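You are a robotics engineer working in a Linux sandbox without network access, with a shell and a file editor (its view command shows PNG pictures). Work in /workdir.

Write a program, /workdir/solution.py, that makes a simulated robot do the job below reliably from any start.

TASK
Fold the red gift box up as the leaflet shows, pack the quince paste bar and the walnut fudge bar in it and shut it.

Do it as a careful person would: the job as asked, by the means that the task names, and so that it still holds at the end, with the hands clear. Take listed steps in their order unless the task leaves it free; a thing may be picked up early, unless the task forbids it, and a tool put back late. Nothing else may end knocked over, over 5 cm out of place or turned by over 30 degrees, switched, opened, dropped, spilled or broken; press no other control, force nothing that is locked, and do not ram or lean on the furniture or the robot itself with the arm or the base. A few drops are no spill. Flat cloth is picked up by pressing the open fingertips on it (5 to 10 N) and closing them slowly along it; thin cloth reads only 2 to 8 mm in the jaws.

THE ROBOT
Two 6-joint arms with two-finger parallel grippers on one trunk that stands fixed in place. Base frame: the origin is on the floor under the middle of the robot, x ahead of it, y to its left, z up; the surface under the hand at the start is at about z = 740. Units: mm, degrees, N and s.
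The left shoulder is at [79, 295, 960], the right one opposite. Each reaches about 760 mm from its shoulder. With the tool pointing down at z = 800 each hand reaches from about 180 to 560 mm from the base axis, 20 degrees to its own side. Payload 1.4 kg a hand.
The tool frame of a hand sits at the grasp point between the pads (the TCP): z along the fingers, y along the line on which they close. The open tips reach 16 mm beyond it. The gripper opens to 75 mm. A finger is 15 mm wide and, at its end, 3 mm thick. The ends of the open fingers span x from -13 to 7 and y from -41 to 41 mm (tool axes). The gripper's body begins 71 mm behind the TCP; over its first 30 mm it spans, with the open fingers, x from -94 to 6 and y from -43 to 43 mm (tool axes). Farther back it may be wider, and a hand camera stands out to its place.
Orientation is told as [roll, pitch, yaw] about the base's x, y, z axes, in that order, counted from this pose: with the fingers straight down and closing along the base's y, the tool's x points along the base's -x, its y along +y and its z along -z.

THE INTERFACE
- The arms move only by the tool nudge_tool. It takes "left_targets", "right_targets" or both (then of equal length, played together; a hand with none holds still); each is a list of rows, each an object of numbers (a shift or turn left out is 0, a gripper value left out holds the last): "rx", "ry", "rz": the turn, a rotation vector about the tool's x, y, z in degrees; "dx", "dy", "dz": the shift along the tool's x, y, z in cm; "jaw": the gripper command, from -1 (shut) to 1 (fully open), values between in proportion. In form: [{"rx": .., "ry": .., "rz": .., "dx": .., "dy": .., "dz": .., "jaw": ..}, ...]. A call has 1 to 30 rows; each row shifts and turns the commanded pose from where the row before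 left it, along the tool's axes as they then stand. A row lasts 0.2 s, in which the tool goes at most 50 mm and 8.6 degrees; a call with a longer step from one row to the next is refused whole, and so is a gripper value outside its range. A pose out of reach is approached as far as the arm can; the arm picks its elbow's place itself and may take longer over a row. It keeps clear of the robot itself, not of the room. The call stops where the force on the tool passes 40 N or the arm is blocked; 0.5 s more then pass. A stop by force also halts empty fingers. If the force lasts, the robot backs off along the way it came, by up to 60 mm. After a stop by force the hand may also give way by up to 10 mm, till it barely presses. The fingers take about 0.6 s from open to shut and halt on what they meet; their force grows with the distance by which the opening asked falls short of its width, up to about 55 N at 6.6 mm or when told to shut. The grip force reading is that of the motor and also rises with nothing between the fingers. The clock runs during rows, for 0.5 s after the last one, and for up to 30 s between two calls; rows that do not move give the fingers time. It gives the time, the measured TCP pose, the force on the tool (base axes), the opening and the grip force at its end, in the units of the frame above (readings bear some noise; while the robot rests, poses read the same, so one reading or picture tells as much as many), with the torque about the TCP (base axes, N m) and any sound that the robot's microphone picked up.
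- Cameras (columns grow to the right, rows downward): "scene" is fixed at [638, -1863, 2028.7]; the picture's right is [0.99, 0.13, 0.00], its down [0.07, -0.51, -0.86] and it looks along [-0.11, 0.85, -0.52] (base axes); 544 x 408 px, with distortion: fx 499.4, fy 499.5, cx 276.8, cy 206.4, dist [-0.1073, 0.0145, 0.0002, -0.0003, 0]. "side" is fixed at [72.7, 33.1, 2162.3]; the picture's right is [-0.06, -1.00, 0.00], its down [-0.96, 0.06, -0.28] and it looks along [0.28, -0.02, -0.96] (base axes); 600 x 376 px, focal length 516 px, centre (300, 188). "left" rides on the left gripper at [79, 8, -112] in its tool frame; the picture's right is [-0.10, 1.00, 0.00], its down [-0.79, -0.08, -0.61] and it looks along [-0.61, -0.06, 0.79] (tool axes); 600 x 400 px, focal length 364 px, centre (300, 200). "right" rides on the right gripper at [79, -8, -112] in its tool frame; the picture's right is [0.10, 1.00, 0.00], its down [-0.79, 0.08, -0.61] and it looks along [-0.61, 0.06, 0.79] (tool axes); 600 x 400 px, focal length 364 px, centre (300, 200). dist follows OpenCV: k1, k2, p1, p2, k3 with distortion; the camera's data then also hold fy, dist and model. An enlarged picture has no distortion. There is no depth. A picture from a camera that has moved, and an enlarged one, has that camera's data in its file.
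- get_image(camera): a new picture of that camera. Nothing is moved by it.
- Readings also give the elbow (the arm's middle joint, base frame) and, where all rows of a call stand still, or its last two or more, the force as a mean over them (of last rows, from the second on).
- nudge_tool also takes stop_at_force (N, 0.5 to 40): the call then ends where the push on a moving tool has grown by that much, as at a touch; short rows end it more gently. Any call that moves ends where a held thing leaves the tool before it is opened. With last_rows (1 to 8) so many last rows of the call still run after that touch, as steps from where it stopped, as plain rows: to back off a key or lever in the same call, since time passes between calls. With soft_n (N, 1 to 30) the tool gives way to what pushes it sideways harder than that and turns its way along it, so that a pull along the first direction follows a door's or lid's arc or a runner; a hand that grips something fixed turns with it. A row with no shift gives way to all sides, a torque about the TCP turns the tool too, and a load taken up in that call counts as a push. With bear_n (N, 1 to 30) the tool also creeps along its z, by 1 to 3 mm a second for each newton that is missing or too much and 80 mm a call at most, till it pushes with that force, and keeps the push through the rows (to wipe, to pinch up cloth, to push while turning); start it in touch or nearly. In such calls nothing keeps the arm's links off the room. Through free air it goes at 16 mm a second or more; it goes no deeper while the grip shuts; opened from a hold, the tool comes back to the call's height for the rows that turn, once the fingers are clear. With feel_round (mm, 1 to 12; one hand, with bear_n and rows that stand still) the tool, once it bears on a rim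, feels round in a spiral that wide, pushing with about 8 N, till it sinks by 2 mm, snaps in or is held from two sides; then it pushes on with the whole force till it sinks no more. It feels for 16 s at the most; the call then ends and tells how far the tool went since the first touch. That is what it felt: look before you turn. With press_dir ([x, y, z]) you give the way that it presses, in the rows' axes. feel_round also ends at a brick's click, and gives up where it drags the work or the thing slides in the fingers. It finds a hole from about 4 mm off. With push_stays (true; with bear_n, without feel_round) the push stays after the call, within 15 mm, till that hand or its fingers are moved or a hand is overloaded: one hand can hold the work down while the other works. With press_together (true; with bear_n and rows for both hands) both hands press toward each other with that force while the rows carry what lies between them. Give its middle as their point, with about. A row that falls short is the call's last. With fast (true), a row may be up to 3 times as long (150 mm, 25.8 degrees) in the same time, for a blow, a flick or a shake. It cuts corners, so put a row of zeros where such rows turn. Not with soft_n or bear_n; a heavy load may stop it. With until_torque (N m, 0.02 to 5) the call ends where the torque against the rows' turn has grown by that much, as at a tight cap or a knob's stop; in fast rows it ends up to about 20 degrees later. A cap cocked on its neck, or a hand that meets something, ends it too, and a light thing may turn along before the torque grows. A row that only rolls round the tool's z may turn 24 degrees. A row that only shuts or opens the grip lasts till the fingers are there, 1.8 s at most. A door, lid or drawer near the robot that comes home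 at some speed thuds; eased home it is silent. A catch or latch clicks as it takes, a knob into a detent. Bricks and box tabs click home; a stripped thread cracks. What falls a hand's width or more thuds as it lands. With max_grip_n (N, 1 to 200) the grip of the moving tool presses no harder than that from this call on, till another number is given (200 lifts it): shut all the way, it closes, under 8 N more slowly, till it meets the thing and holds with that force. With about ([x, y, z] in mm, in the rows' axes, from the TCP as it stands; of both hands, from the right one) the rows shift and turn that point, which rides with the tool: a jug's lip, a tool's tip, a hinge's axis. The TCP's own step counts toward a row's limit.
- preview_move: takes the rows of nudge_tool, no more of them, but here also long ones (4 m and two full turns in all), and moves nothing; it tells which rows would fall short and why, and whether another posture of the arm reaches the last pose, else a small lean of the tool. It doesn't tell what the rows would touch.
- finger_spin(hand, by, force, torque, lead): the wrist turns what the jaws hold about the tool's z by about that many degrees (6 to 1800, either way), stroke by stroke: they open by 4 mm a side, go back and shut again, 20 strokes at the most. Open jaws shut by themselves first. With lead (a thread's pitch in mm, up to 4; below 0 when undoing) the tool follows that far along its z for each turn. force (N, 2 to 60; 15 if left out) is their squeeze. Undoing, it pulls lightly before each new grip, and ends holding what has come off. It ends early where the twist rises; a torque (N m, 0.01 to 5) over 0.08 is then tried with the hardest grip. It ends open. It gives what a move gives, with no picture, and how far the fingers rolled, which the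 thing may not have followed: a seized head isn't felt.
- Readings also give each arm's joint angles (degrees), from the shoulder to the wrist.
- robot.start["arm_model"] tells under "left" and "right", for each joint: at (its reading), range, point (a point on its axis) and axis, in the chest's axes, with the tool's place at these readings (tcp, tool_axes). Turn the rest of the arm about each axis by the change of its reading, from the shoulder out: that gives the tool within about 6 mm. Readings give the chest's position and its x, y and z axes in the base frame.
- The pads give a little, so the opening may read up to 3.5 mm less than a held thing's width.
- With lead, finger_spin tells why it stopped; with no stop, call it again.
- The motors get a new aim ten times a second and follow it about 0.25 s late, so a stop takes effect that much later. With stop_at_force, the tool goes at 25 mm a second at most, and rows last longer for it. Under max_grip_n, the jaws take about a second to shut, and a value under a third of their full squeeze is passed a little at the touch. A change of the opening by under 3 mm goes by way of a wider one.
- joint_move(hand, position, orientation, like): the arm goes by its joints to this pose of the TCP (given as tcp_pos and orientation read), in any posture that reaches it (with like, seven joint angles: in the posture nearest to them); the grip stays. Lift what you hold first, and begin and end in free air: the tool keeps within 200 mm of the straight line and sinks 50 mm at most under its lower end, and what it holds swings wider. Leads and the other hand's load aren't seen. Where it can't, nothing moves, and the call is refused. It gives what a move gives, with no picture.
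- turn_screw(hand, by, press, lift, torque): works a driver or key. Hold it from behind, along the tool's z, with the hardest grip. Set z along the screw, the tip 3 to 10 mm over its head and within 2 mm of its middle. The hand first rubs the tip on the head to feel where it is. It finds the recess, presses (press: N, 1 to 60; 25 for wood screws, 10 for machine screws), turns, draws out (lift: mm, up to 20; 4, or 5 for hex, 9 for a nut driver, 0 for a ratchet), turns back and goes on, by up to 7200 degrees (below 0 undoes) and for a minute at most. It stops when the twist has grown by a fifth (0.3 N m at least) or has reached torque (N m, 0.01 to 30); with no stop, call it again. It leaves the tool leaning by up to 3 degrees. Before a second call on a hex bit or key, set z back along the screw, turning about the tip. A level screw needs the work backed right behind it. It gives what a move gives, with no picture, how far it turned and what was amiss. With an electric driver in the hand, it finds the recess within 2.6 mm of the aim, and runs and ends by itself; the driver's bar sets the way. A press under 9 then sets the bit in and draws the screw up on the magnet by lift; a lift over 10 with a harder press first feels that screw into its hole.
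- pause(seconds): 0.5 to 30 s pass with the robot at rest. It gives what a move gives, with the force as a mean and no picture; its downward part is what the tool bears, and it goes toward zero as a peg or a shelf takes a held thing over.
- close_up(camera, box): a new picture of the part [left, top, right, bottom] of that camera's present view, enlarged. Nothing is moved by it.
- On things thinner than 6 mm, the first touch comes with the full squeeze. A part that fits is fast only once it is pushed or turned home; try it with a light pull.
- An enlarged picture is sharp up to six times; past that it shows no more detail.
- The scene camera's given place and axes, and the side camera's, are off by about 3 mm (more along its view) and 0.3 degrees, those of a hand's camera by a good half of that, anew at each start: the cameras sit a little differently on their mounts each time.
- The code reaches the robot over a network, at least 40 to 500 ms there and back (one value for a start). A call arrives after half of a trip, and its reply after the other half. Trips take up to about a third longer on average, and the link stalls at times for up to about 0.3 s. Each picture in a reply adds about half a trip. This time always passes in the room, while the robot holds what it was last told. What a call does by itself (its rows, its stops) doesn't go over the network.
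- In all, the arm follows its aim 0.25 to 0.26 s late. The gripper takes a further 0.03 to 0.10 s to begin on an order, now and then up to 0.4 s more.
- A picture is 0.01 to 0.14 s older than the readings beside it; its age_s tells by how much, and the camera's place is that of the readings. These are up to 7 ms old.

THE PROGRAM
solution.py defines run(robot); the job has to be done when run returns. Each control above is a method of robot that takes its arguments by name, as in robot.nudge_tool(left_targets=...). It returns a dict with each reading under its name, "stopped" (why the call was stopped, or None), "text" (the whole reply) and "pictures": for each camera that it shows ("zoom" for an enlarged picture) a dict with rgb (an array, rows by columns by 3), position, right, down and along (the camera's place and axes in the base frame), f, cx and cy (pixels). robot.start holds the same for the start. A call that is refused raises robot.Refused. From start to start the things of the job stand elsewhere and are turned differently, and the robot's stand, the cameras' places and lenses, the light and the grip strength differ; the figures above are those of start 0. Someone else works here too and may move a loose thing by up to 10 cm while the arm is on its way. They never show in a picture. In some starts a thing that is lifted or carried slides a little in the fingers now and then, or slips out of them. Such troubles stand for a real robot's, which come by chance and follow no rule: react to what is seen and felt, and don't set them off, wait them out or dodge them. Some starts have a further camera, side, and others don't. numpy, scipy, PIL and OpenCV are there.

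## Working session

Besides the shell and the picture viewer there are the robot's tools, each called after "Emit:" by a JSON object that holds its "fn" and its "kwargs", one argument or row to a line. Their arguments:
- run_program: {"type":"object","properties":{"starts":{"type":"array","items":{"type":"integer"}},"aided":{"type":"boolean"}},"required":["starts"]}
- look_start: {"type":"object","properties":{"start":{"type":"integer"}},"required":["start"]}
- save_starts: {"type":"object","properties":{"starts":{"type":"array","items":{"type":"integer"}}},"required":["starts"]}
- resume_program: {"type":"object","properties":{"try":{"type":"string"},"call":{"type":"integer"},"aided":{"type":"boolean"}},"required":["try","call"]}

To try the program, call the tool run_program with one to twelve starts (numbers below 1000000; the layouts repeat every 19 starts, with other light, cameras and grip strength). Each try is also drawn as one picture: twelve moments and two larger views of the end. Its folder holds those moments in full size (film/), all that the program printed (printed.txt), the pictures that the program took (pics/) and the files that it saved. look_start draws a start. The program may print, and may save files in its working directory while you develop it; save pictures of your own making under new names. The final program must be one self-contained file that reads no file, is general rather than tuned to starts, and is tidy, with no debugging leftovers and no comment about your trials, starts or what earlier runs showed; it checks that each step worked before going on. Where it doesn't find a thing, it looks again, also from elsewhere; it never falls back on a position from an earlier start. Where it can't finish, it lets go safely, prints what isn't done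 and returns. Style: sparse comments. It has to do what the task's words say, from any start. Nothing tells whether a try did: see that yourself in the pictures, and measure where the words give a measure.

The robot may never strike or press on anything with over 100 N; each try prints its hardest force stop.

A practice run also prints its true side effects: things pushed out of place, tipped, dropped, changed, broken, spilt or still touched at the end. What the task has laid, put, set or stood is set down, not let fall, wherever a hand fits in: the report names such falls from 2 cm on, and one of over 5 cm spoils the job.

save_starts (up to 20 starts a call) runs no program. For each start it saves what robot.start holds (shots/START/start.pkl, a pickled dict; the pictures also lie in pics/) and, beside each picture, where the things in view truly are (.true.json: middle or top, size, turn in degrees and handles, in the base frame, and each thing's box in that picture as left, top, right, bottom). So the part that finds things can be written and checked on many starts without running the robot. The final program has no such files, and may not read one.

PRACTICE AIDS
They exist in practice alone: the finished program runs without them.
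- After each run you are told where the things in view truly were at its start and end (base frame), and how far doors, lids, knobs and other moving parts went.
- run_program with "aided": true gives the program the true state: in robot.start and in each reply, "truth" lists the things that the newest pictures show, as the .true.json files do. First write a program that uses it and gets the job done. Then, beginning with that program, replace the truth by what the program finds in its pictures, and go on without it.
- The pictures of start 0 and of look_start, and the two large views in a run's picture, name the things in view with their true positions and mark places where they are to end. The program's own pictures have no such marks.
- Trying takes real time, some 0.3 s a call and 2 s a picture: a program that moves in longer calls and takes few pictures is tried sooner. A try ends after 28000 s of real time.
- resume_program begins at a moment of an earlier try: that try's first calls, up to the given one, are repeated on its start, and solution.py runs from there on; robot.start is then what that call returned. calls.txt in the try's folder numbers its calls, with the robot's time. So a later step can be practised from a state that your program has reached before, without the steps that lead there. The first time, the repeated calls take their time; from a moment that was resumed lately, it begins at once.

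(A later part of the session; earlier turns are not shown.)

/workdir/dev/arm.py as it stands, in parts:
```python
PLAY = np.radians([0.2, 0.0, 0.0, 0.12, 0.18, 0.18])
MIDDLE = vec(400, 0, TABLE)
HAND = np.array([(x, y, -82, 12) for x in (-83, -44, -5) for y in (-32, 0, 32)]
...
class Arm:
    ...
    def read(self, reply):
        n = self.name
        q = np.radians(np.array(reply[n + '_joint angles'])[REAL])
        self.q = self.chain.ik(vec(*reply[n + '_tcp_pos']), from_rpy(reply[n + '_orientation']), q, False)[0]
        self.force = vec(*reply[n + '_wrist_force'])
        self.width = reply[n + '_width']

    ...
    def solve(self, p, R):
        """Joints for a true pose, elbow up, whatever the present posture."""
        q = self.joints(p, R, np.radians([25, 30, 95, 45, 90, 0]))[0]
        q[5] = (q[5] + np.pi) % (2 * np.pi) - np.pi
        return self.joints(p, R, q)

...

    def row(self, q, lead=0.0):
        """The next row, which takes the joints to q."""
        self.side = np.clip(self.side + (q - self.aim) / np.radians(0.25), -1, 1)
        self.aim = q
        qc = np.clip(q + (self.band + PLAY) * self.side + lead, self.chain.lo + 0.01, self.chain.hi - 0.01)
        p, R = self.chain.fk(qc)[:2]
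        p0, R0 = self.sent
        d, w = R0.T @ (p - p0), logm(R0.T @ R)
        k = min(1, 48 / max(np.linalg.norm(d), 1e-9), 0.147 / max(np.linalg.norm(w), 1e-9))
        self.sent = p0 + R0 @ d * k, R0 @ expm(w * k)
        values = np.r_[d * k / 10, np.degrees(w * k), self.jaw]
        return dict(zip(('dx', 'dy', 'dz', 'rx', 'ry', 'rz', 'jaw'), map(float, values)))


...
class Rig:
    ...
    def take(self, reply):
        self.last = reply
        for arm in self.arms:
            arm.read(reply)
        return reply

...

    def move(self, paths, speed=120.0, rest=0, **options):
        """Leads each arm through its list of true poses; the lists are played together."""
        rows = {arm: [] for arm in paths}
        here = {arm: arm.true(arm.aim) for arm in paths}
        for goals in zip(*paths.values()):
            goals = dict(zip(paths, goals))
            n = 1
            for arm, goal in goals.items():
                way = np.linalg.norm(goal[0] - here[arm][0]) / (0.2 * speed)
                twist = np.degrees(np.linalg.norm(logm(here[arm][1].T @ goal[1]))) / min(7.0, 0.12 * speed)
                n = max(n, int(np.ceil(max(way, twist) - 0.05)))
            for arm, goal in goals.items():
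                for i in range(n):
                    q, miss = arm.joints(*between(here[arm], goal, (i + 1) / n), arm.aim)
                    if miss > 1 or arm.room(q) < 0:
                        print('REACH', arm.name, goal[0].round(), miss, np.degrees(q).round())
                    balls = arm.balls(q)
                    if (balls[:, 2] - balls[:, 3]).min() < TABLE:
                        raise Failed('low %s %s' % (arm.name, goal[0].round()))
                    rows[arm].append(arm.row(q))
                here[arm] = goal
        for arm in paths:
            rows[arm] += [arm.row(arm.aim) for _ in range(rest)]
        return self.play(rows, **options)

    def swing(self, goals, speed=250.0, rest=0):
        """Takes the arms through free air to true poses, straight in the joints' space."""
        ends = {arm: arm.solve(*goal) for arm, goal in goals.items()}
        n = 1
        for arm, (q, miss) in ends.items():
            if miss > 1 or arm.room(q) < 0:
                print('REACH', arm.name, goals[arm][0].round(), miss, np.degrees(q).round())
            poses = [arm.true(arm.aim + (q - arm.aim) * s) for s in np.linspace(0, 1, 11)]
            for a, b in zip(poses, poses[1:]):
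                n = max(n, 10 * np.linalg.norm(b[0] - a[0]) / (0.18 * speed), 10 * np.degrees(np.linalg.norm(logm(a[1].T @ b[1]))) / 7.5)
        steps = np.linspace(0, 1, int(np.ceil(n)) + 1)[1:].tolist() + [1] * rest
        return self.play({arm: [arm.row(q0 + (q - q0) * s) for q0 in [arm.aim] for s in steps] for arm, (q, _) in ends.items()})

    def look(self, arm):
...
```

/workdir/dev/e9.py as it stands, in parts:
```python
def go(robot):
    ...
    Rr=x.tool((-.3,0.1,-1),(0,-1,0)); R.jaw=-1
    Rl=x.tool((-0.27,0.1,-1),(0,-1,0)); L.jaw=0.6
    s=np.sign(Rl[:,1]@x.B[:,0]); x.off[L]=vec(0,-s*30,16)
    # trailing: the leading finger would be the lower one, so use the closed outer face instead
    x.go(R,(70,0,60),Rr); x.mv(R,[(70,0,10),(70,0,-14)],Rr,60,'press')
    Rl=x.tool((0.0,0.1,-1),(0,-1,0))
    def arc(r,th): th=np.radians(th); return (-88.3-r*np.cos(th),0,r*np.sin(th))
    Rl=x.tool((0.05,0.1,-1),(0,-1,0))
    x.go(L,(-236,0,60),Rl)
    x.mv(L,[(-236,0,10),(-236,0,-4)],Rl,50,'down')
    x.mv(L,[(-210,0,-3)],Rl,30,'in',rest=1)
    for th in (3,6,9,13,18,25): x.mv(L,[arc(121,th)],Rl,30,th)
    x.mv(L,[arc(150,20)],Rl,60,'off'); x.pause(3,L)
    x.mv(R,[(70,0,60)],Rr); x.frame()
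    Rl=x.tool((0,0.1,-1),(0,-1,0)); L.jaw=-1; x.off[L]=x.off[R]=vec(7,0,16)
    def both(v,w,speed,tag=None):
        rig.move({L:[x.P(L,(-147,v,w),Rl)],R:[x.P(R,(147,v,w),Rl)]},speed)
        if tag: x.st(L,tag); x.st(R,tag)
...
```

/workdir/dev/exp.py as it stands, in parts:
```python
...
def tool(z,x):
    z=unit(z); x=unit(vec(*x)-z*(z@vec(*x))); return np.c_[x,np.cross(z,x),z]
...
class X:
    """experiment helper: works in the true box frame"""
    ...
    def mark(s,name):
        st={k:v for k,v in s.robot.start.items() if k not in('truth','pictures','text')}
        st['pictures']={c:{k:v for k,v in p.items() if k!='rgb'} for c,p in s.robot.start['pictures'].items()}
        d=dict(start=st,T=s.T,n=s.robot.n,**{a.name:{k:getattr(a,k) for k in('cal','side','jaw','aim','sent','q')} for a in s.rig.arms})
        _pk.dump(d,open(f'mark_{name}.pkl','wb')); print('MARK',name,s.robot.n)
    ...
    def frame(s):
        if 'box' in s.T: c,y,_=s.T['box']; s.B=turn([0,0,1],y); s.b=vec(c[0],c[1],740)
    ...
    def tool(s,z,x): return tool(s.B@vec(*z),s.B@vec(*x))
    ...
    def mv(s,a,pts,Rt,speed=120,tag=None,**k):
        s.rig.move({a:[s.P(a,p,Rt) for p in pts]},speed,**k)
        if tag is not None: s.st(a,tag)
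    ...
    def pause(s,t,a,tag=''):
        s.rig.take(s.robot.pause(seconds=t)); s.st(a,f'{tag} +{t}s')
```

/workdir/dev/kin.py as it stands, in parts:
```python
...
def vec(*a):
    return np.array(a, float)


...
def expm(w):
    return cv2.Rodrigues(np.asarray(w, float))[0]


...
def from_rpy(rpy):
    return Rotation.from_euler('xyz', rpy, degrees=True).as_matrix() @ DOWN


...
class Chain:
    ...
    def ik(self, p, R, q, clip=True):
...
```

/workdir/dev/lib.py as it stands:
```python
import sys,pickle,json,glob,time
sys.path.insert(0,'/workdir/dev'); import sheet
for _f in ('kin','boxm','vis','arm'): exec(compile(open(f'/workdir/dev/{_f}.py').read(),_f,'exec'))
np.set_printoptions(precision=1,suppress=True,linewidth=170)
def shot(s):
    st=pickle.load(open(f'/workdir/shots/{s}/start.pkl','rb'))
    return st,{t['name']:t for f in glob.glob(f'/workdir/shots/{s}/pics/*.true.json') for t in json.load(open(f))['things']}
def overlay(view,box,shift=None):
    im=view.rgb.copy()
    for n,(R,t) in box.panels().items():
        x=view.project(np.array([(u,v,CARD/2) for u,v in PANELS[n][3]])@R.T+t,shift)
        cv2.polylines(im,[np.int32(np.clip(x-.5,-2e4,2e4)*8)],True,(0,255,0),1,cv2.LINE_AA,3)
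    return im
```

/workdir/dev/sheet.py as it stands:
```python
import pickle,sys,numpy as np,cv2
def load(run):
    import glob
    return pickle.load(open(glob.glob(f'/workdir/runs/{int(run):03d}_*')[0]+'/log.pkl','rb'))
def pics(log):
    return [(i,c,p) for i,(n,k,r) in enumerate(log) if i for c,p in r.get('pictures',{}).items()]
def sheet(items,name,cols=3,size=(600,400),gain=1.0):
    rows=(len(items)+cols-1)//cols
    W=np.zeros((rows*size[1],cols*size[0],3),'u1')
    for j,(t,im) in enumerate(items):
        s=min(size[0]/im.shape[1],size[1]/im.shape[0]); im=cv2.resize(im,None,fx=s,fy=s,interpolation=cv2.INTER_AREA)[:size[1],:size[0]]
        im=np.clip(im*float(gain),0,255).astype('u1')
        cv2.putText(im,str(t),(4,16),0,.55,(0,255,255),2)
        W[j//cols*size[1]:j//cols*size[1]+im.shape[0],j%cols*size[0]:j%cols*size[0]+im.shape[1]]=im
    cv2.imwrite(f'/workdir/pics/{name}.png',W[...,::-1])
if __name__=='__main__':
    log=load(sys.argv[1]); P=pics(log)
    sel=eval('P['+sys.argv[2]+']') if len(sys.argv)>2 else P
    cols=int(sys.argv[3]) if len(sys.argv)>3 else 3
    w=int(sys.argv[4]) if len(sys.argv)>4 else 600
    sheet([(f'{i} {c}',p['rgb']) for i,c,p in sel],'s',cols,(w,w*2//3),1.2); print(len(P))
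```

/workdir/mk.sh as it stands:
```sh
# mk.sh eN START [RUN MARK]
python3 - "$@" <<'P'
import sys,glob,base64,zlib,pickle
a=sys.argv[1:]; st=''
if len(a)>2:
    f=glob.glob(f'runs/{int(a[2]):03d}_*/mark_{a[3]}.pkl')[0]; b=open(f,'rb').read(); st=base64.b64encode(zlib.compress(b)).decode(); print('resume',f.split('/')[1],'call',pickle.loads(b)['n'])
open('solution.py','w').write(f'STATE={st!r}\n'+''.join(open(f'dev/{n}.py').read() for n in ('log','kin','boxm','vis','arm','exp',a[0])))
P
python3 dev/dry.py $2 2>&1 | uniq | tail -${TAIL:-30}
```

Emit:
{"fn": "resume_program", "kwargs": {
  "try": "010_start12",
  "call": 49,
  "aided": true
}}

```text
start 12: the program crashed; ended at 84 s after 2 calls; force stops 0; side effects: none; picture: runs/013_start12/film.png
truly, at the start (base frame, mm): red gift box middle [442.0, 135.0, 741.0], turned -96.0 degrees; quince paste bar middle [611.0, 311.0, 749.0], turned 65.0 degrees; red gift box inside top [446.0, 135.0, 743.0], turned -96.0 degrees; walnut fudge bar middle [532.0, -299.0, 749.0], turned 38.0 degrees; red gift box left inner wall middle [463.0, 326.0, 741.0], turned to 0.0 degrees (shut 90.0, open 0.0); red gift box left front ear middle [369.0, 253.0, 741.0], turned to -0.0 degrees (shut 90.0, open 0.0); red gift box left wall top middle [459.0, 291.0, 741.0], turned to 0.0 degrees (shut 90.0, open 0.0); red gift box left outer wall middle [455.0, 255.0, 741.0], turned to -0.0 degrees (shut 90.0, open 0.0)
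truly, at the end (base frame, mm): red gift box middle [442.0, 104.0, 741.0], turned -94.0 degrees; quince paste bar middle [611.0, 311.0, 749.0], turned 65.0 degrees; red gift box inside top [446.0, 104.0, 743.0], turned -94.0 degrees; walnut fudge bar middle [532.0, -299.0, 749.0], turned 38.0 degrees; red gift box right outer wall middle [433.0, -17.0, 742.0], turned to 0.0 degrees (shut 90.0, open 0.0); red gift box back wall middle [529.0, 97.0, 741.0], turned to -0.0 degrees (shut 90.0, open 0.0); red gift box right wall top middle [430.0, -52.0, 742.0], turned to -0.0 degrees (shut 90.0, open 0.0); red gift box right inner wall middle [427.0, -87.0, 742.0], turned to -0.0 degrees (shut 90.0, open 0.0); red gift box front wall middle [356.0, 111.0, 742.0], turned to 0.1 degrees (shut 90.0, open 0.0); red gift box right back ear middle [519.0, -11.0, 742.0], turned to 0.0 degrees (shut 90.0, open 0.0); red gift box right front ear middle [349.0, 2.0, 742.0], turned to 0.0 degrees (shut 90.0, open 0.0); red gift box left outer wall middle [452.0, 225.0, 742.0], turned to 0.0 degrees (shut 90.0, open 0.0); red gift box left back ear middle [535.0, 206.0, 742.0], turned to 0.0 degrees (shut 90.0, open 0.0); red gift box lid middle [613.0, 91.0, 741.0], turned to 0.0 degrees (shut 90.0, open 0.0); red gift box left front ear middle [366.0, 219.0, 742.0], turned to -0.0 degrees (shut 90.0, open 0.0); red gift box right lid wing middle [605.0, -10.0, 742.0], turned to 0.0 degrees (shut 90.0, open 0.0)
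truly, parts that move: red gift box left inner wall turns from 90 (shut) to 0 (open) degrees: 0 at the start, 0 to 0 on the way, 0 at the end; red gift box left front ear turns from 90 (shut) to 0 (open) degrees: -0 at the start, -0 to -0 on the way, -0 at the end; red gift box left wall top turns from 90 (shut) to 0 (open) degrees: 0 at the start, 0 to 0 on the way, 0 at the end; red gift box left outer wall turns from 90 (shut) to 0 (open) degrees: -0 at the start, -0 to -0 on the way, 0 at the end; red gift box back wall turns from 90 (shut) to 0 (open) degrees: -0 at the start, -0 to -0 on the way, -0 at the end; red gift box right outer wall turns from 90 (shut) to 0 (open) degrees: 0 at the start, 0 to 0 on the way, 0 at the end; red gift box front wall turns from 90 (shut) to 0 (open) degrees: 0.1 at the start, 0.1 to 0.1 on the way, 0.1 at the end; red gift box right back ear turns from 90 (shut) to 0 (open) degrees: 0 at the start, 0 to 0 on the way, 0 at the end
   look  box 442,104,741 -94 0
real time 3.6 calls 51
Traceback (most recent call last):
  File "solution.py", line 545, in run
    try: go(robot)
         ~~^^^^^^^
  File "solution.py", line 616, in go
    x.go(R,(70,0,60),Rr); x.mv(R,[(70,0,10),(70,0,-14)],Rr,60,'press')
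    ~~~~^^^^^^^^^^^^^^^^
  File "solution.py", line 595, in go
    def go(s,a,pt,Rt,**k): s.rig.swing({a:s.P(a,pt,Rt)},**k)
                           ~~~~~~~~~~~^^^^^^^^^^^^^^^^^^^^^^
  File "solution.py", line 470, in swing
    return self.play({arm: [arm.row(q0 + (q - q0) * s) for q0 in [arm.aim] for s in steps] for arm, (q, _) in ends.items()})
           ~~~~~~~~~^^^^^^^^^^^^^^^^^^^^^^^^^^^^^^^^^^^^^^^^^^^^^^^^^^^^^^^^^^^^^^^^^^^^^^^^^^^^^^^^^^^^^^^^^^^^^^^^^^^^^^^^
  File "solution.py", line 431, in play
    raise Failed([l for l in reply['text'].split('\n') if 'out of reach' in l][0])
<run_path>.Failed: right hand out of reach, approached as far as the arm can: row 9 (row 9: the arm would meet the other arm; short by 45.0 mm and 3.0 degrees)
```

```bash
cd /workdir; python3 - <<'E'
s=open('dev/e9.py').read()
s=s.replace("    x.go(L,(-236,0,60),Rl)\n","").replace("    x.go(R,(70,0,60),Rr); x.mv","    x.go(L,(-236,0,60),x.tool((0.05,0.1,-1),(0,-1,0)))\n    x.go(R,(70,0,60),Rr); x.mv")
open('dev/e9.py','w').write(s)
E
sh mk.sh e9 12 10 dragged
```

```text
resume 010_start12 call 49
sim time 42.20000000000007
```

Emit:
{"fn": "resume_program", "kwargs": {
  "try": "010_start12",
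  "call": 49,
  "aided": true
}}

```text
start 12: the program ran to its end; ended at 123 s after 25 calls; force stops 0; side effects: gift box is still touched; picture: runs/014_start12/film.png
truly, at the start (base frame, mm): red gift box middle [442.0, 135.0, 741.0], turned -96.0 degrees; quince paste bar middle [611.0, 311.0, 749.0], turned 65.0 degrees; red gift box inside top [446.0, 135.0, 743.0], turned -96.0 degrees; walnut fudge bar middle [532.0, -299.0, 749.0], turned 38.0 degrees; red gift box left inner wall middle [463.0, 326.0, 741.0], turned to 0.0 degrees (shut 90.0, open 0.0); red gift box left front ear middle [369.0, 253.0, 741.0], turned to -0.0 degrees (shut 90.0, open 0.0); red gift box left wall top middle [459.0, 291.0, 741.0], turned to 0.0 degrees (shut 90.0, open 0.0); red gift box left outer wall middle [455.0, 255.0, 741.0], turned to -0.0 degrees (shut 90.0, open 0.0)
truly, at the end (base frame, mm): red gift box middle [423.0, 109.0, 741.0], turned -95.0 degrees; quince paste bar middle [611.0, 311.0, 749.0], turned 65.0 degrees; red gift box inside top [427.0, 108.0, 743.0], turned -95.0 degrees; walnut fudge bar middle [532.0, -299.0, 749.0], turned 38.0 degrees; red gift box front wall middle [337.0, 116.0, 742.0], turned to -0.0 degrees (shut 90.0, open 0.0); red gift box back wall middle [509.0, 101.0, 741.0], turned to 0.0 degrees (shut 90.0, open 0.0); red gift box left front ear middle [347.0, 224.0, 742.0], turned to 0.1 degrees (shut 90.0, open 0.0); red gift box right back ear middle [498.0, -7.0, 742.0], turned to 0.0 degrees (shut 90.0, open 0.0); red gift box right outer wall middle [413.0, -12.0, 741.0], turned to 0.0 degrees (shut 90.0, open 0.0); red gift box right wall top middle [410.0, -48.0, 742.0], turned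 to 0.1 degrees (shut 90.0, open 0.0); red gift box left outer wall middle [433.0, 229.0, 742.0], turned to 0.0 degrees (shut 90.0, open 0.0); red gift box right front ear middle [329.0, 7.0, 742.0], turned to 0.2 degrees (shut 90.0, open 0.0); red gift box lid middle [594.0, 94.0, 741.0], turned to -0.0 degrees (shut 90.0, open 0.0); red gift box right lid wing middle [585.0, -6.0, 742.0], turned to 0.0 degrees (shut 90.0, open 0.0); red gift box right inner wall middle [407.0, -83.0, 742.0], turned to -0.0 degrees (shut 90.0, open 0.0); red gift box left back ear middle [517.0, 210.0, 742.0], turned to 0.1 degrees (shut 90.0, open 0.0)
truly, parts that move: red gift box left inner wall turns from 90 (shut) to 0 (open) degrees: 0 at the start, 0 to 0.2 on the way, 0.2 at the end; red gift box left front ear turns from 90 (shut) to 0 (open) degrees: -0 at the start, -0 to 0.1 on the way, 0.1 at the end; red gift box left wall top turns from 90 (shut) to 0 (open) degrees: 0 at the start, -0.1 to 0.1 on the way, 0.1 at the end; red gift box left outer wall turns from 90 (shut) to 0 (open) degrees: -0 at the start, -0 to 0.1 on the way, 0 at the end; red gift box back wall turns from 90 (shut) to 0 (open) degrees: -0 at the start, -0 to -0 on the way, 0 at the end; red gift box right outer wall turns from 90 (shut) to 0 (open) degrees: 0 at the start, 0 to 0 on the way, 0 at the end; red gift box front wall turns from 90 (shut) to 0 (open) degrees: 0.1 at the start, -0 to 0.1 on the way, -0 at the end; red gift box right back ear turns from 90 (shut) to 0 (open) degrees: 0 at the start, 0 to 0 on the way, 0 at the end
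   look  box 442,104,741 -94 0
press r 53 tip [68. -2.  0.] err [  2.   2. -14.] F [ 2. -0.  6.] |  box 442,104,741 -94 0
down l 54 tip [-238.   -1.   -3.] err [ 2.  1. -1.] F [-0.  1.  4.] |  box 442,105,741 -95 0
in l 55 tip [-224.    2.   -1.] err [14. -2. -2.] F [-4.  5.  0.] |  box 443,105,741 -95 0
3 l 56 tip [-217.   -5.    2.] err [7. 5. 4.] F [-0.  0. -2.] |  box 443,105,741 -95 0
6 l 57 tip [-214.   -4.    9.] err [5. 4. 4.] F [-1. -0. -2.] |  box 443,105,741 -95 0
9 l 58 tip [-213.   -4.   16.] err [6. 4. 3.] F [-0. -1. -2.] |  box 443,105,741 -95 0
13 l 59 tip [-213.   -4.   24.] err [7. 4. 4.] F [-2. -0. -2.] |  box 443,105,741 -95 0
18 l 60 tip [-209.   -3.   35.] err [6. 3. 3.] F [-1.  0. -2.] |  box 443,105,741 -95 0
25 l 61 tip [-204.   -3.   49.] err [7. 3. 3.] F [-0.  0. -3.] |  box 443,105,741 -95 0
off l 62 tip [-230.   -2.   52.] err [ 1.  2. -1.] F [ 1. -4. -0.] |  box 443,105,741 -95 0
 +3s l 63 tip [-230.   -0.   53.] err [ 0.  0. -2.] F [ 1. -5.  0.] |  box 443,105,741 -95 0
down l 67 tip [-149.   67.   -2.] err [ 2. -1. -1.] F [-1.  0.  1.] |  box 443,105,741 -95 0
down r 67 tip [147.  66.  -3.] err [-0.  0. -0.] F [-1.  1.  1.] |  box 443,105,741 -95 0
pushed l 68 tip [-149.   32.   -3.] err [  2. -12.  -0.] F [-0.  7.  1.] |  box 421,107,741 -94 0
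pushed r 68 tip [149.  34.  -2.] err [ -2. -14.  -1.] F [-3.  7.  0.] |  box 421,107,741 -94 0
up l 69 tip [-149.   35.   37.] err [ 2. -1.  3.] F [-1.  0. -2.] |  box 413,105,742 -94 0
up r 69 tip [150.  33.  35.] err [-3.  1.  5.] F [ 1. -3. -1.] |  box 413,105,742 -94 0
MARK over 69
press r 72 tip [32. 35.  1.] err [  3.   0. -15.] F [ 1. -0.  6.] |  box 414,108,741 -94 0
down l 73 tip [ -57. -149.  -17.] err [12.  9. -3.] F [ 0. -5. 13.] |  box 415,108,742 -94 0
in l 74 tip [ -43. -104.   15.] err [-2.  2. -1.] F [ 1. -1. -2.] |  box 423,109,741 -95 0
real time 68.6 calls 74
```

```bash
cd /workdir; cat > dev/e9.py <<'E'
def go(robot):
    x=X(robot); L,R=x.L,x.R; rig=x.rig; x.frame()
    Rr=x.tool((-.5,-.1,-1),(0,-1,0)); x.off[R]=vec(0,0,16)
    Rl=x.tool((0.1,.55,-1),(-1,0,0)); L.jaw=1
    s=np.sign(Rl[:,1]@x.B[:,1]); x.off[L]=vec(0,-s*37.5,16)
    u0=-45
    x.go(L,(u0,-135,70),Rl)
    x.go(R,(45,35,60),Rr); x.mv(R,[(45,35,10),(45,35,-14)],Rr,60,'press')
    x.look((0,-60,30),150)
    def arc(r,th): th=np.radians(th); return (u0,-54.1-r*np.cos(th),1.3+r*np.sin(th))
    x.mv(L,[(u0,-135,-18)],Rl,80,'down')
    x.mv(L,[(u0,-111,-18),(u0,-108,-5),arc(52,15)],Rl,30,'in')
    if x.T['front']<8: x.look((0,-60,30),150); return
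    cur=15
    for top in (25,40,60,90,110,130,150,165):
        x.mv(L,[arc(50,t) for t in np.arange(top,cur-5,-5)[::-1]],Rl,60,'TO %d'%top)
        if top==110: x.look((0,-60,30),150)
        cur=max(top-60,3)
        x.mv(L,[arc(52,t) for t in np.arange(top,cur,-10)]+[arc(52,cur)],Rl,70,'released')
        if top in (90,130): x.pause(10,L)
    x.pause(10,L)
    x.look((0,-60,30),150); x.mark('front')
E
sh mk.sh e9 12 14 over
```

```text
resume 014_start12 call 69
sim time 12.299999999999992
```

Emit:
{"fn": "resume_program", "kwargs": {
  "try": "014_start12",
  "call": 69,
  "aided": true
}}

```text
start 12: the program ran to its end; ended at 123 s after 7 calls; force stops 0; side effects: gift box is still touched; gift box front is still touched; picture: runs/015_start12/film.png
truly, at the start (base frame, mm): red gift box middle [442.0, 135.0, 741.0], turned -96.0 degrees; quince paste bar middle [611.0, 311.0, 749.0], turned 65.0 degrees; red gift box inside top [446.0, 135.0, 743.0], turned -96.0 degrees; walnut fudge bar middle [532.0, -299.0, 749.0], turned 38.0 degrees; red gift box left inner wall middle [463.0, 326.0, 741.0], turned to 0.0 degrees (shut 90.0, open 0.0); red gift box left front ear middle [369.0, 253.0, 741.0], turned to -0.0 degrees (shut 90.0, open 0.0); red gift box left wall top middle [459.0, 291.0, 741.0], turned to 0.0 degrees (shut 90.0, open 0.0); red gift box left outer wall middle [455.0, 255.0, 741.0], turned to -0.0 degrees (shut 90.0, open 0.0)
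truly, at the end (base frame, mm): red gift box middle [415.0, 110.0, 745.0], turned -94.0 degrees; quince paste bar middle [611.0, 311.0, 749.0], turned 65.0 degrees; red gift box inside top [419.0, 110.0, 746.0], turned -94.0 degrees; walnut fudge bar middle [532.0, -299.0, 749.0], turned 38.0 degrees; red gift box front wall middle [329.0, 117.0, 752.0], turned to 3.5 degrees (shut 90.0, open 0.0); red gift box left front ear middle [338.0, 225.0, 752.0], turned to 0.0 degrees (shut 90.0, open 0.0); red gift box back wall middle [501.0, 104.0, 742.0], turned to 3.5 degrees (shut 90.0, open 0.0); red gift box right back ear middle [492.0, -4.0, 741.0], turned to 0.0 degrees (shut 90.0, open 0.0); red gift box right outer wall middle [406.0, -10.0, 745.0], turned to 0.3 degrees (shut 90.0, open 0.0); red gift box right wall top middle [404.0, -46.0, 745.0], turned to 0.1 degrees (shut 90.0, open 0.0); red gift box left outer wall middle [424.0, 231.0, 745.0], turned to 0.0 degrees (shut 90.0, open 0.0); red gift box right front ear middle [323.0, 8.0, 752.0], turned to 0.0 degrees (shut 90.0, open 0.0); red gift box right lid wing middle [579.0, -3.0, 741.0], turned to 0.0 degrees (shut 90.0, open 0.0); red gift box lid middle [586.0, 98.0, 742.0], turned to 0.0 degrees (shut 90.0, open 0.0); red gift box right inner wall middle [401.0, -81.0, 745.0], turned to -0.0 degrees (shut 90.0, open 0.0); red gift box left wall top middle [426.0, 267.0, 745.0], turned to -0.0 degrees (shut 90.0, open 0.0)
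truly, parts that move: red gift box left inner wall turns from 90 (shut) to 0 (open) degrees: 0 at the start, 0 to 0.7 on the way, 0.7 at the end; red gift box left front ear turns from 90 (shut) to 0 (open) degrees: -0 at the start, -0 to -0 on the way, 0 at the end; red gift box left wall top turns from 90 (shut) to 0 (open) degrees: 0 at the start, -0.1 to 0 on the way, -0 at the end; red gift box left outer wall turns from 90 (shut) to 0 (open) degrees: -0 at the start, -0 to -0 on the way, 0 at the end; red gift box back wall turns from 90 (shut) to 0 (open) degrees: -0 at the start, -0 to 3.5 on the way, 3.5 at the end; red gift box right outer wall turns from 90 (shut) to 0 (open) degrees: 0 at the start, 0 to 0.3 on the way, 0.3 at the end; red gift box front wall turns from 90 (shut) to 0 (open) degrees: 0.1 at the start, 0.1 to 3.5 on the way, 3.5 at the end; red gift box right back ear turns from 90 (shut) to 0 (open) degrees: 0 at the start, 0 to 0 on the way, 0 at the end
press r 72 tip [42. 36.  1.] err [  3.  -1. -15.] F [3. 0. 6.] |  box 413,108,741 -93 0
   look  box 414,108,742 -93 0
down l 74 tip [ -54. -144.  -21.] err [9. 9. 3.] F [-0.  2.  0.] |  box 414,108,741 -93 0
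in l 75 tip [ -49. -115.   10.] err [ 4. 11.  5.] F [ 0. -1. -4.] | front=4 back=4 box 415,110,745 -94 4
   look front=4 back=4 box 415,110,745 -94 4
real time 17.8 calls 76
```

```bash
cd /workdir/dev; cat > t12.py <<'E'
from lib import *
def trace(logs):
    st=logs[0][2]; rig=Rig(type('R',(),{'start':st})); arms={a.name:a for a in rig.arms}
    sent={a.name:a.sent for a in rig.arms}; qc={h:a.q.copy() for h,a in arms.items()}; out=[]
    for i,(n,k,r) in enumerate(logs):
        if n=='joint_move': sent[k['hand']]=vec(*k['position']),from_rpy(k['orientation']); qc[k['hand']]=arms[k['hand']].solve(*sent[k['hand']])[0]; rig.take(r)
        if n=='nudge_tool':
            q0={h:a.q.copy() for h,a in arms.items()}; rig.take(r)
            for h,a in arms.items():
                Q=[qc[h]]
                for w in k.get(h+'_targets',[]):
                    p,R=sent[h]; sent[h]=p+R@vec(w['dx'],w['dy'],w['dz'])*10,R@expm(np.radians([w['rx'],w['ry'],w['rz']]))
                    qc[h]=a.chain.ik(*sent[h],qc[h])[0]; Q.append(qc[h])
                if len(Q)>1: out.append((i,h,np.array(Q),q0[h],a.q.copy(),a.force.copy()))
    return out
if __name__=='__main__':
    l10=sheet.load(10); l14=sheet.load(14); l15=sheet.load(15)
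    for i,h,Q,q0,q,F in trace(l10+l14[1:21]+l15[1:]):
        if h=='left': print(i,len(Q)-1,'q',np.degrees(q).round(),'moved',np.degrees(q-q0),'last',np.degrees(Q[-1]-Q[-2]),'err',np.degrees(Q[-1]-q))
E
python3 t12.py
```

```text
3 5 q [ 30.  14. 100.  65.  89.  33.] moved [29.4  3.1 -3.8 -0.1 -0.5 34.2] last [ 5.5  2.2 -2.6  2.2  0.2  6.6] err [ 0.2  0.8 -0.8  0.9  0.5  2.5]
5 13 q [  3.  11. 133.  15.  76. -68.] moved [ -27.    -3.8   33.   -50.5  -13.8 -101.6] last [-3.2  1.4  1.  -2.6 -3.2 -9. ] err [-0.4  0.6  0.6 -1.2 -1.8 -2.8]
7 15 q [ 45.  31. 101.  49. 112.  68.] moved [ 42.4  20.1 -32.6  34.7  36.1 136. ] last [ 1.6  2.6 -4.1  4.8 -2.5  8.8] err [ 0.7  0.9 -0.9  1.8 -0.9  3.1]
9 13 q [ -3.  34.  96.  54.  66. -58.] moved [ -48.     2.9   -4.4    4.5  -45.3 -125.4] last [ -2.8   3.8  -5.8   6.8  -1.5 -10.2] err [-0.3  1.4 -1.3  2.3 -1.6 -3.4]
11 7 q [ 30.   2. 141.  15. 101.  -2.] moved [ 33.4 -31.3  45.3 -39.1  34.6  55.5] last [ 6.8 -1.4  2.3 -1.   7.8  9.4] err [ 0.4 -1.2  0.6 -1.2  3.   3.1]
13 11 q [11. 30. 98. 53. 67. 45.] moved [-19.2  27.6 -43.7  37.9 -34.5  46.6] last [-1.2  1.9 -2.1  1.5 -3.6  4.3] err [-0.5  0.9 -0.7  0.6 -1.7  1.5]
15 6 q [ -0.  10. 105.  66.  90.   2.] moved [-11.2 -19.8   7.4  12.9  22.9 -42.7] last [-2.1 -4.   2.2  0.2  3.7 -7.6] err [-0.4 -1.2  0.8  0.7  1.5 -2.8]
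30 11 q [22. 48. 75. 52. 91. 13.] moved [ 22.3  38.  -30.4 -13.9   1.1  13.3] last [ 1.3  4.2 -5.   2.4  0.2  0.6] err [ 0.2  1.4 -1.5  1.3  1.1  1. ]
31 6 q [22. 53. 79. 44. 92. 13.] moved [ 0.1  4.7  3.6 -8.2  0.2  0.2] last [ 0.   1.   0.3 -1.4  0.   0. ] err [ 0.1  2.4  0.6 -1.9  0.9  0.8]
32 4 q [25. 55. 74. 46. 93. 16.] moved [ 2.9  2.2 -4.4  2.8  1.6  2.8] last [ 0.9  0.5 -1.   0.5  0.1  0.9] err [ 0.8  2.1 -0.9 -0.1 -0.4  1.5]
33 3 q [25. 51. 71. 54. 93. 17.] moved [ 0.1 -4.3 -3.8  8.  -0.   0.7] last [-0.  -1.6 -1.6  3.3 -0.  -0.1] err [ 0.6 -1.5 -0.8  1.2 -0.4  0.6]
34 1 q [23. 50. 74. 53. 92. 15.] moved [-2.2 -0.7  3.  -1.5 -0.7 -2.2] last [-3.3 -1.3  4.7 -3.8 -1.2 -4.3] err [-0.6 -2.1  0.8 -1.2 -1.  -1.5]
35 6 q [23. 54. 77. 45. 92. 14.] moved [-0.3  3.8  3.2 -8.  -0.3 -0.8] last [ 0.   1.   0.3 -1.4  0.   0. ] err [-0.1  2.1  1.3 -2.5 -0.6 -0.5]
36 4 q [26. 56. 73. 47. 93. 17.] moved [ 3.4  1.9 -4.   1.9  0.5  3.4] last [ 0.9  0.6 -1.1  0.6  0.1  0.9] err [ 0.9  2.2 -1.   0.4  0.2  1.4]
37 2 q [26. 56. 73. 48. 93. 24.] moved [-0.2 -0.   0.1  1.3  0.7  6.6] last [-0.5 -0.7  1.3  0.   0.3  3.8] err [-0.   0.9  1.4 -0.8  0.2  2.4]
38 3 q [26. 52. 69. 55. 93. 25.] moved [-0.1 -4.2 -3.6  6.8  0.   1.4] last [-0.  -1.6 -1.7  3.3 -0.  -0.1] err [-0.  -1.6 -0.8  1.6  0.1  0.7]
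39 1 q [24. 51. 71. 54. 92. 19.] moved [-1.4 -0.3  2.2 -0.8 -1.3 -6.7] last [-1.8 -1.2  4.3 -3.8 -2.7 -9.9] err [-0.4 -2.5  1.3 -1.4 -1.3 -2.4]
40 7 q [24. 54. 76. 45. 91. 16.] moved [-0.1  3.2  4.3 -8.7 -0.8 -2.4] last [ 0.   1.2  0.3 -1.4  0.   0. ] err [-0.3  3.5  1.3 -3.9 -0.7 -0.5]
41 4 q [26. 57. 70. 49. 92. 19.] moved [ 2.4  2.6 -5.3  3.4  1.1  2.6] last [ 0.8  0.6 -1.3  0.7  0.4  0.8] err [ 1.5  3.3 -0.2 -2.3 -0.2  2. ]
42 2 q [27. 57. 70. 48. 92. 13.] moved [ 0.3  0.2 -0.5 -0.9 -0.7 -6.4] last [ 0.2  0.1 -0.2 -0.2 -0.4 -3.8] err [ 1.6  3.2 -0.1 -1.8 -1.6 -1.1]
43 4 q [28. 53. 67. 56. 91. 12.] moved [ 1.2 -4.7 -2.6  7.8 -0.8 -0.8] last [-0.  -1.4 -1.6  3.  -0.  -0. ] err [ 0.2 -1.1 -1.8  1.7 -0.8 -0.3]
44 2 q [25. 52. 70. 54. 92. 17.] moved [-2.9 -0.7  3.  -1.3  0.9  5.4] last [-1.2 -0.6  1.2 -0.5  1.3  2.8] err [-0.1 -1.6 -0.2 -0.6  1.   1.7]
45 5 q [25. 56. 73. 47. 92. 18.] moved [ 0.   3.9  2.5 -7.6  0.   0.8] last [ 0.   1.2  0.6 -1.8  0.   0. ] err [-0.   1.5  0.9 -1.4  1.   1. ]
46 4 q [29. 58. 68. 50. 92. 21.] moved [ 3.6  2.5 -5.2  3.2  0.3  3.2] last [ 0.8  0.7 -1.4  0.7  0.1  0.8] err [ 0.6  1.7 -1.3  0.8  0.9  1.1]
47 2 q [28. 58. 68. 51. 93. 28.] moved [-0.4  0.   0.1  0.7  0.6  6.7] last [-0.5 -0.9  1.3  0.   0.3  3.8] err [-0.1  0.   1.4  0.1  1.   2.1]
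48 3 q [28. 54. 64. 58. 93. 29.] moved [-0.1 -3.9 -3.9  7.4  0.1  1. ] last [-0.  -1.3 -1.6  2.9 -0.  -0.1] err [-0.1 -1.6 -0.7  1.   0.9  0.9]
51 6 q [-2. 41. 86. 49. 87. -8.] moved [-30.4 -13.3  22.3  -9.   -6.2 -36.4] last [-5.  -2.2  3.7 -1.4 -1.1 -6.3] err [-0.  -1.7  1.1 -1.3 -1.4 -2.3]
54 7 q [-2. 47. 91. 38. 86. -9.] moved [  0.    6.    4.5 -10.8  -0.1   0. ] last [ 0.   0.9  0.3 -1.1  0.   0. ] err [ 0.2  1.5  0.7 -1.1 -0.8 -0.7]
55 6 q [ 1. 47. 91. 38. 88. -6.] moved [ 3.  -0.3  0.2 -0.4  2.   2.6] last [0. 0. 0. 0. 0. 0.] err [ 1.5 -1.1  1.5 -1.2 -1.1  2. ]
56 2 q [ 2. 46. 91. 40. 88. -6.] moved [ 0.9 -0.4 -0.1  2.2 -0.1  0.7] last [ 0.1 -0.6 -1.   0.8  0.   0.1] err [ 0.7 -1.9 -0.4  0.7 -1.   1.4]
57 2 q [ 2. 46. 90. 41. 88. -5.] moved [ 0.2 -0.7 -0.6  1.3 -0.3  0.3] last [ 0.  -0.4 -0.1  0.5  0.   0. ] err [ 0.5 -2.  -0.7  0.5 -0.7  1.1]
58 2 q [ 2. 45. 90. 42. 88. -5.] moved [ 0.  -0.8 -0.3  1.1  0.   0.1] last [ 0.1 -0.4 -0.2  0.5  0.   0.1] err [ 0.6 -1.9 -0.7  0.4 -0.6  1.1]
59 2 q [ 2. 44. 89. 43. 88. -5.] moved [ 0.1 -0.8 -0.5  1.2 -0.   0.2] last [ 0.1 -0.5 -0.2  0.7  0.1  0.1] err [ 0.8 -2.  -0.7  0.5 -0.5  1.1]
60 2 q [ 2. 42. 89. 45. 88. -5.] moved [ 0.5 -1.4 -0.3  1.4  0.   0.5] last [ 0.2 -0.5 -0.3  0.9  0.1  0.2] err [ 0.7 -1.7 -1.   0.8 -0.4  1. ]
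61 3 q [ 3. 41. 88. 47. 88. -4.] moved [ 0.6 -1.5 -0.9  2.3  0.   0.7] last [ 0.2 -0.5 -0.4  0.8  0.1  0.2] err [ 0.8 -1.6 -1.1  0.9 -0.1  1.1]
62 3 q [-1. 41. 87. 48. 87. -8.] moved [-4.   0.1 -1.2  0.9 -1.1 -4.1] last [-1.4  1.1 -0.4  0.3 -0.7 -1.4] err [-0.3  1.1 -0.9  0.6 -1.  -1. ]
65 4 q [ 7. 57. 53. 64. 90. -1.] moved [  7.8  15.7 -33.4  15.5   3.4   7.2] last [  1.7   5.3 -10.9   5.6   0.9   1.6] err [ 0.5  1.6 -0.9  2.   1.3  1.3]
66 3 q [ 7. 61. 60. 54. 90. -1.] moved [  0.    4.1   7.2 -10.2   0.3   0.3] last [ 0.   1.6  1.5 -3.2  0.   0. ] err [ 0.5  1.4  0.4 -0.8  1.   1. ]
67 2 q [ 7. 62. 61. 51. 90. -1.] moved [ 0.   0.9  0.9 -2.3 -0.   0. ] last [ 0.   0.6  0.3 -1.   0.   0. ] err [ 0.5  1.8  0.2 -0.4  1.   1. ]
68 6 q [ 7. 52. 81. 40. 90. -1.] moved [  0.  -10.2  20.  -11.8   0.1   0. ] last [ 0.  -1.6  3.1 -1.5  0.   0. ] err [ 0.6 -1.   1.2  1.1  1.   1.1]
69 3 q [ 7. 51. 73. 52. 90. -1.] moved [-0.  -0.6 -8.6 12.2  0.1 -0. ] last [-0.1 -0.2 -3.1  3.3 -0.  -0.1] err [ 0.4 -1.7 -0.7  1.2  0.8  0.8]
70 13 q [ 45.  -4. 146.  12. 104. -56.] moved [ 37.8 -54.7  73.6 -39.5  13.3 -55. ] last [ 2.9 -4.1  5.6 -3.1  1.1 -4.2] err [ 0.9 -0.3  0.9 -2.   1.6 -1.1]
74 6 q [ 45.  20. 153. -16. 104. -56.] moved [  0.5  23.5   6.5 -27.3   0.4   0.3] last [ 0.   4.5  0.4 -4.9  0.   0.1] err [ 0.5  1.4  0.3 -2.7  1.1  0. ]
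75 11 q [ 40.  14. 146.  -4. 101. -60.] moved [-4.8 -5.4 -6.8 11.5 -3.4 -4.2] last [-0.1 -1.1 -0.4  1.5 -0.1 -0.1] err [-0.1 -1.2 -1.7 -0.2  0.3 -0.6]
```

```bash
cd /workdir; python3 - <<'E'
s=open('dev/arm.py').read()
s=s.replace("def row(self, q, lead=0.0):","def row(self, q):").replace("""        self.aim = q
        qc = np.clip(q + (self.band + PLAY) * self.side + lead,""","""        lead, self.aim = LAG * (q - self.aim), q
        qc = np.clip(q + (self.band + PLAY) * self.side + lead,""").replace("MIDDLE = vec(400","LAG = vec(0.1, 0.1, 0.1, 0.6, 0.6, 0.6)\nMIDDLE = vec(400").replace("speed=120.0, rest=0","speed=120.0, rest=1").replace("speed=250.0, rest=0","speed=250.0, rest=1")
open('dev/arm.py','w').write(s)
s=open('dev/e9.py').read()
s=s.replace("(45,35,60)","(50,12,60)").replace("[(45,35,10),(45,35,-14)]","[(50,12,10),(50,12,-24)]").replace("(25,40,60,90,110,130,150,165)","(25,40,60,90,110,130,145)").replace("<8: x.look","<6: x.look")
open('dev/e9.py','w').write(s)
E
sh mk.sh e9 12 14 over
```

```text
resume 014_start12 call 69
sim time 13.49999999999999
```

Emit:
{"fn": "resume_program", "kwargs": {
  "try": "014_start12",
  "call": 69,
  "aided": true
}}

```text
start 12: the program ran to its end; ended at 124 s after 7 calls; force stops 0; side effects: gift box is still touched; picture: runs/016_start12/film.png
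truly, at the start (base frame, mm): red gift box middle [442.0, 135.0, 741.0], turned -96.0 degrees; quince paste bar middle [611.0, 311.0, 749.0], turned 65.0 degrees; red gift box inside top [446.0, 135.0, 743.0], turned -96.0 degrees; walnut fudge bar middle [532.0, -299.0, 749.0], turned 38.0 degrees; red gift box left inner wall middle [463.0, 326.0, 741.0], turned to 0.0 degrees (shut 90.0, open 0.0); red gift box left front ear middle [369.0, 253.0, 741.0], turned to -0.0 degrees (shut 90.0, open 0.0); red gift box left wall top middle [459.0, 291.0, 741.0], turned to 0.0 degrees (shut 90.0, open 0.0); red gift box left outer wall middle [455.0, 255.0, 741.0], turned to -0.0 degrees (shut 90.0, open 0.0)
truly, at the end (base frame, mm): red gift box middle [415.0, 112.0, 741.0], turned -94.0 degrees; quince paste bar middle [611.0, 311.0, 749.0], turned 65.0 degrees; red gift box inside top [419.0, 111.0, 743.0], turned -94.0 degrees; walnut fudge bar middle [532.0, -299.0, 749.0], turned 38.0 degrees; red gift box front wall middle [329.0, 118.0, 742.0], turned to 1.2 degrees (shut 90.0, open 0.0); red gift box right outer wall middle [406.0, -9.0, 741.0], turned to 0.0 degrees (shut 90.0, open 0.0); red gift box left front ear middle [337.0, 226.0, 742.0], turned to 0.0 degrees (shut 90.0, open 0.0); red gift box right back ear middle [492.0, -3.0, 742.0], turned to 0.0 degrees (shut 90.0, open 0.0); red gift box back wall middle [501.0, 105.0, 741.0], turned to 0.0 degrees (shut 90.0, open 0.0); red gift box right wall top middle [403.0, -45.0, 742.0], turned to 0.1 degrees (shut 90.0, open 0.0); red gift box right front ear middle [322.0, 9.0, 742.0], turned to 0.0 degrees (shut 90.0, open 0.0); red gift box left outer wall middle [423.0, 232.0, 742.0], turned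 to 0.0 degrees (shut 90.0, open 0.0); red gift box right inner wall middle [401.0, -80.0, 742.0], turned to -0.0 degrees (shut 90.0, open 0.0); red gift box left wall top middle [426.0, 268.0, 742.0], turned to -0.0 degrees (shut 90.0, open 0.0); red gift box right lid wing middle [578.0, -1.0, 742.0], turned to 0.0 degrees (shut 90.0, open 0.0); red gift box lid middle [586.0, 99.0, 742.0], turned to -0.0 degrees (shut 90.0, open 0.0)
truly, parts that move: red gift box left inner wall turns from 90 (shut) to 0 (open) degrees: 0 at the start, 0 to 0.7 on the way, 0.7 at the end; red gift box left front ear turns from 90 (shut) to 0 (open) degrees: -0 at the start, -0 to -0 on the way, 0 at the end; red gift box left wall top turns from 90 (shut) to 0 (open) degrees: 0 at the start, 0 to 0 on the way, -0 at the end; red gift box left outer wall turns from 90 (shut) to 0 (open) degrees: -0 at the start, -0 to -0 on the way, 0 at the end; red gift box right back ear turns from 90 (shut) to 0 (open) degrees: 0 at the start, 0 to 0 on the way, 0 at the end; red gift box left back ear turns from 90 (shut) to 0 (open) degrees: 0 at the start, 0 to 0 on the way, 0 at the end; red gift box right wall top turns from 90 (shut) to 0 (open) degrees: 0.1 at the start, 0.1 to 0.1 on the way, 0.1 at the end; red gift box right outer wall turns from 90 (shut) to 0 (open) degrees: 0 at the start, 0 to 0 on the way, 0 at the end
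press r 72 tip [43. 15. -0.] err [  7.  -3. -24.] F [ 2. -0.  8.] |  box 414,110,741 -94 0
   look  box 414,110,741 -94 0
down l 74 tip [ -51. -140.  -21.] err [6. 5. 3.] F [-0.  0.  2.] |  box 414,111,741 -94 0
in l 75 tip [ -44. -107.   16.] err [-1.  2. -1.] F [ 0. -2. -5.] |  box 415,112,741 -94 0
   look  box 415,112,741 -94 0
real time 23.2 calls 76
```

```bash
cd /workdir; ls runs/016_start12/film runs/016_start12; cat runs/016_start12/calls.txt | tail -8; python3 dev/sheet.py 16 : 2 800
```

```text
runs/016_start12:
calls.txt
film
film.png
log.pkl
pics
printed.txt
solution.py

runs/016_start12/film:
00_110s.png
01_110s.png
02_116s.png
03_116s.png
04_116s.png
05_116s.png
06_124s.png
07_124s.png
08_124s.png
09_124s.png
10_124s.png
11_124s.png
69 110.9 s nudge_tool
70 114.3 s nudge_tool
71 116.1 s nudge_tool
72 118.5 s nudge_tool
73 118.6 s close_up
74 120.7 s nudge_tool
75 123.9 s nudge_tool
76 124.0 s close_up
2
```

View /workdir/runs/016_start12/film.png

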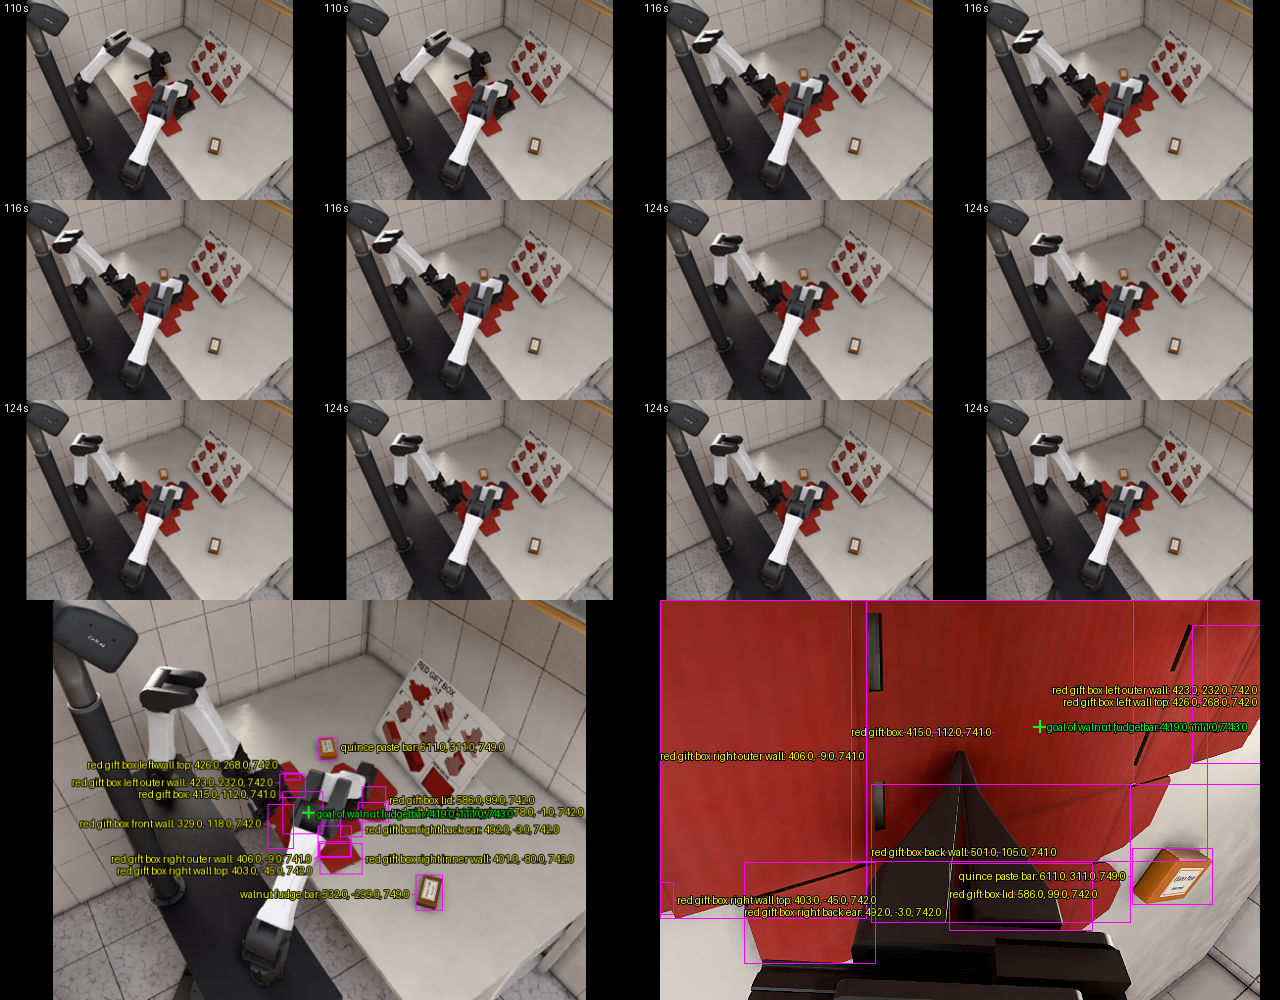

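```bash
cd /workdir; python3 - <<'E'
s=open('dev/e9.py').read()
a=s.index("    def arc"); b=s.index("    cur=15")
s=s[:a]+'''    def arc(r,th):
        t=np.radians(th); k=np.radians(max(th,61))
        return (u0,-54.1-65*np.cos(t)+24*np.cos(k),1.3+65*np.sin(t)-24*np.sin(k))
    x.mv(L,[(u0,-135,-28)],Rl,80,'down')
    x.mv(L,[(u0,-106,-28)],Rl,40,'under')
    for th in (0,5,10,15): x.mv(L,[arc(52,th)],Rl,30,th)
    if x.T['front']<6: x.look((0,-60,30),150); return
'''+s[b:]
open('dev/e9.py','w').write(s)
E
sh mk.sh e9 12 14 over
```

```text
resume 014_start12 call 69
sim time 16.899999999999984
```

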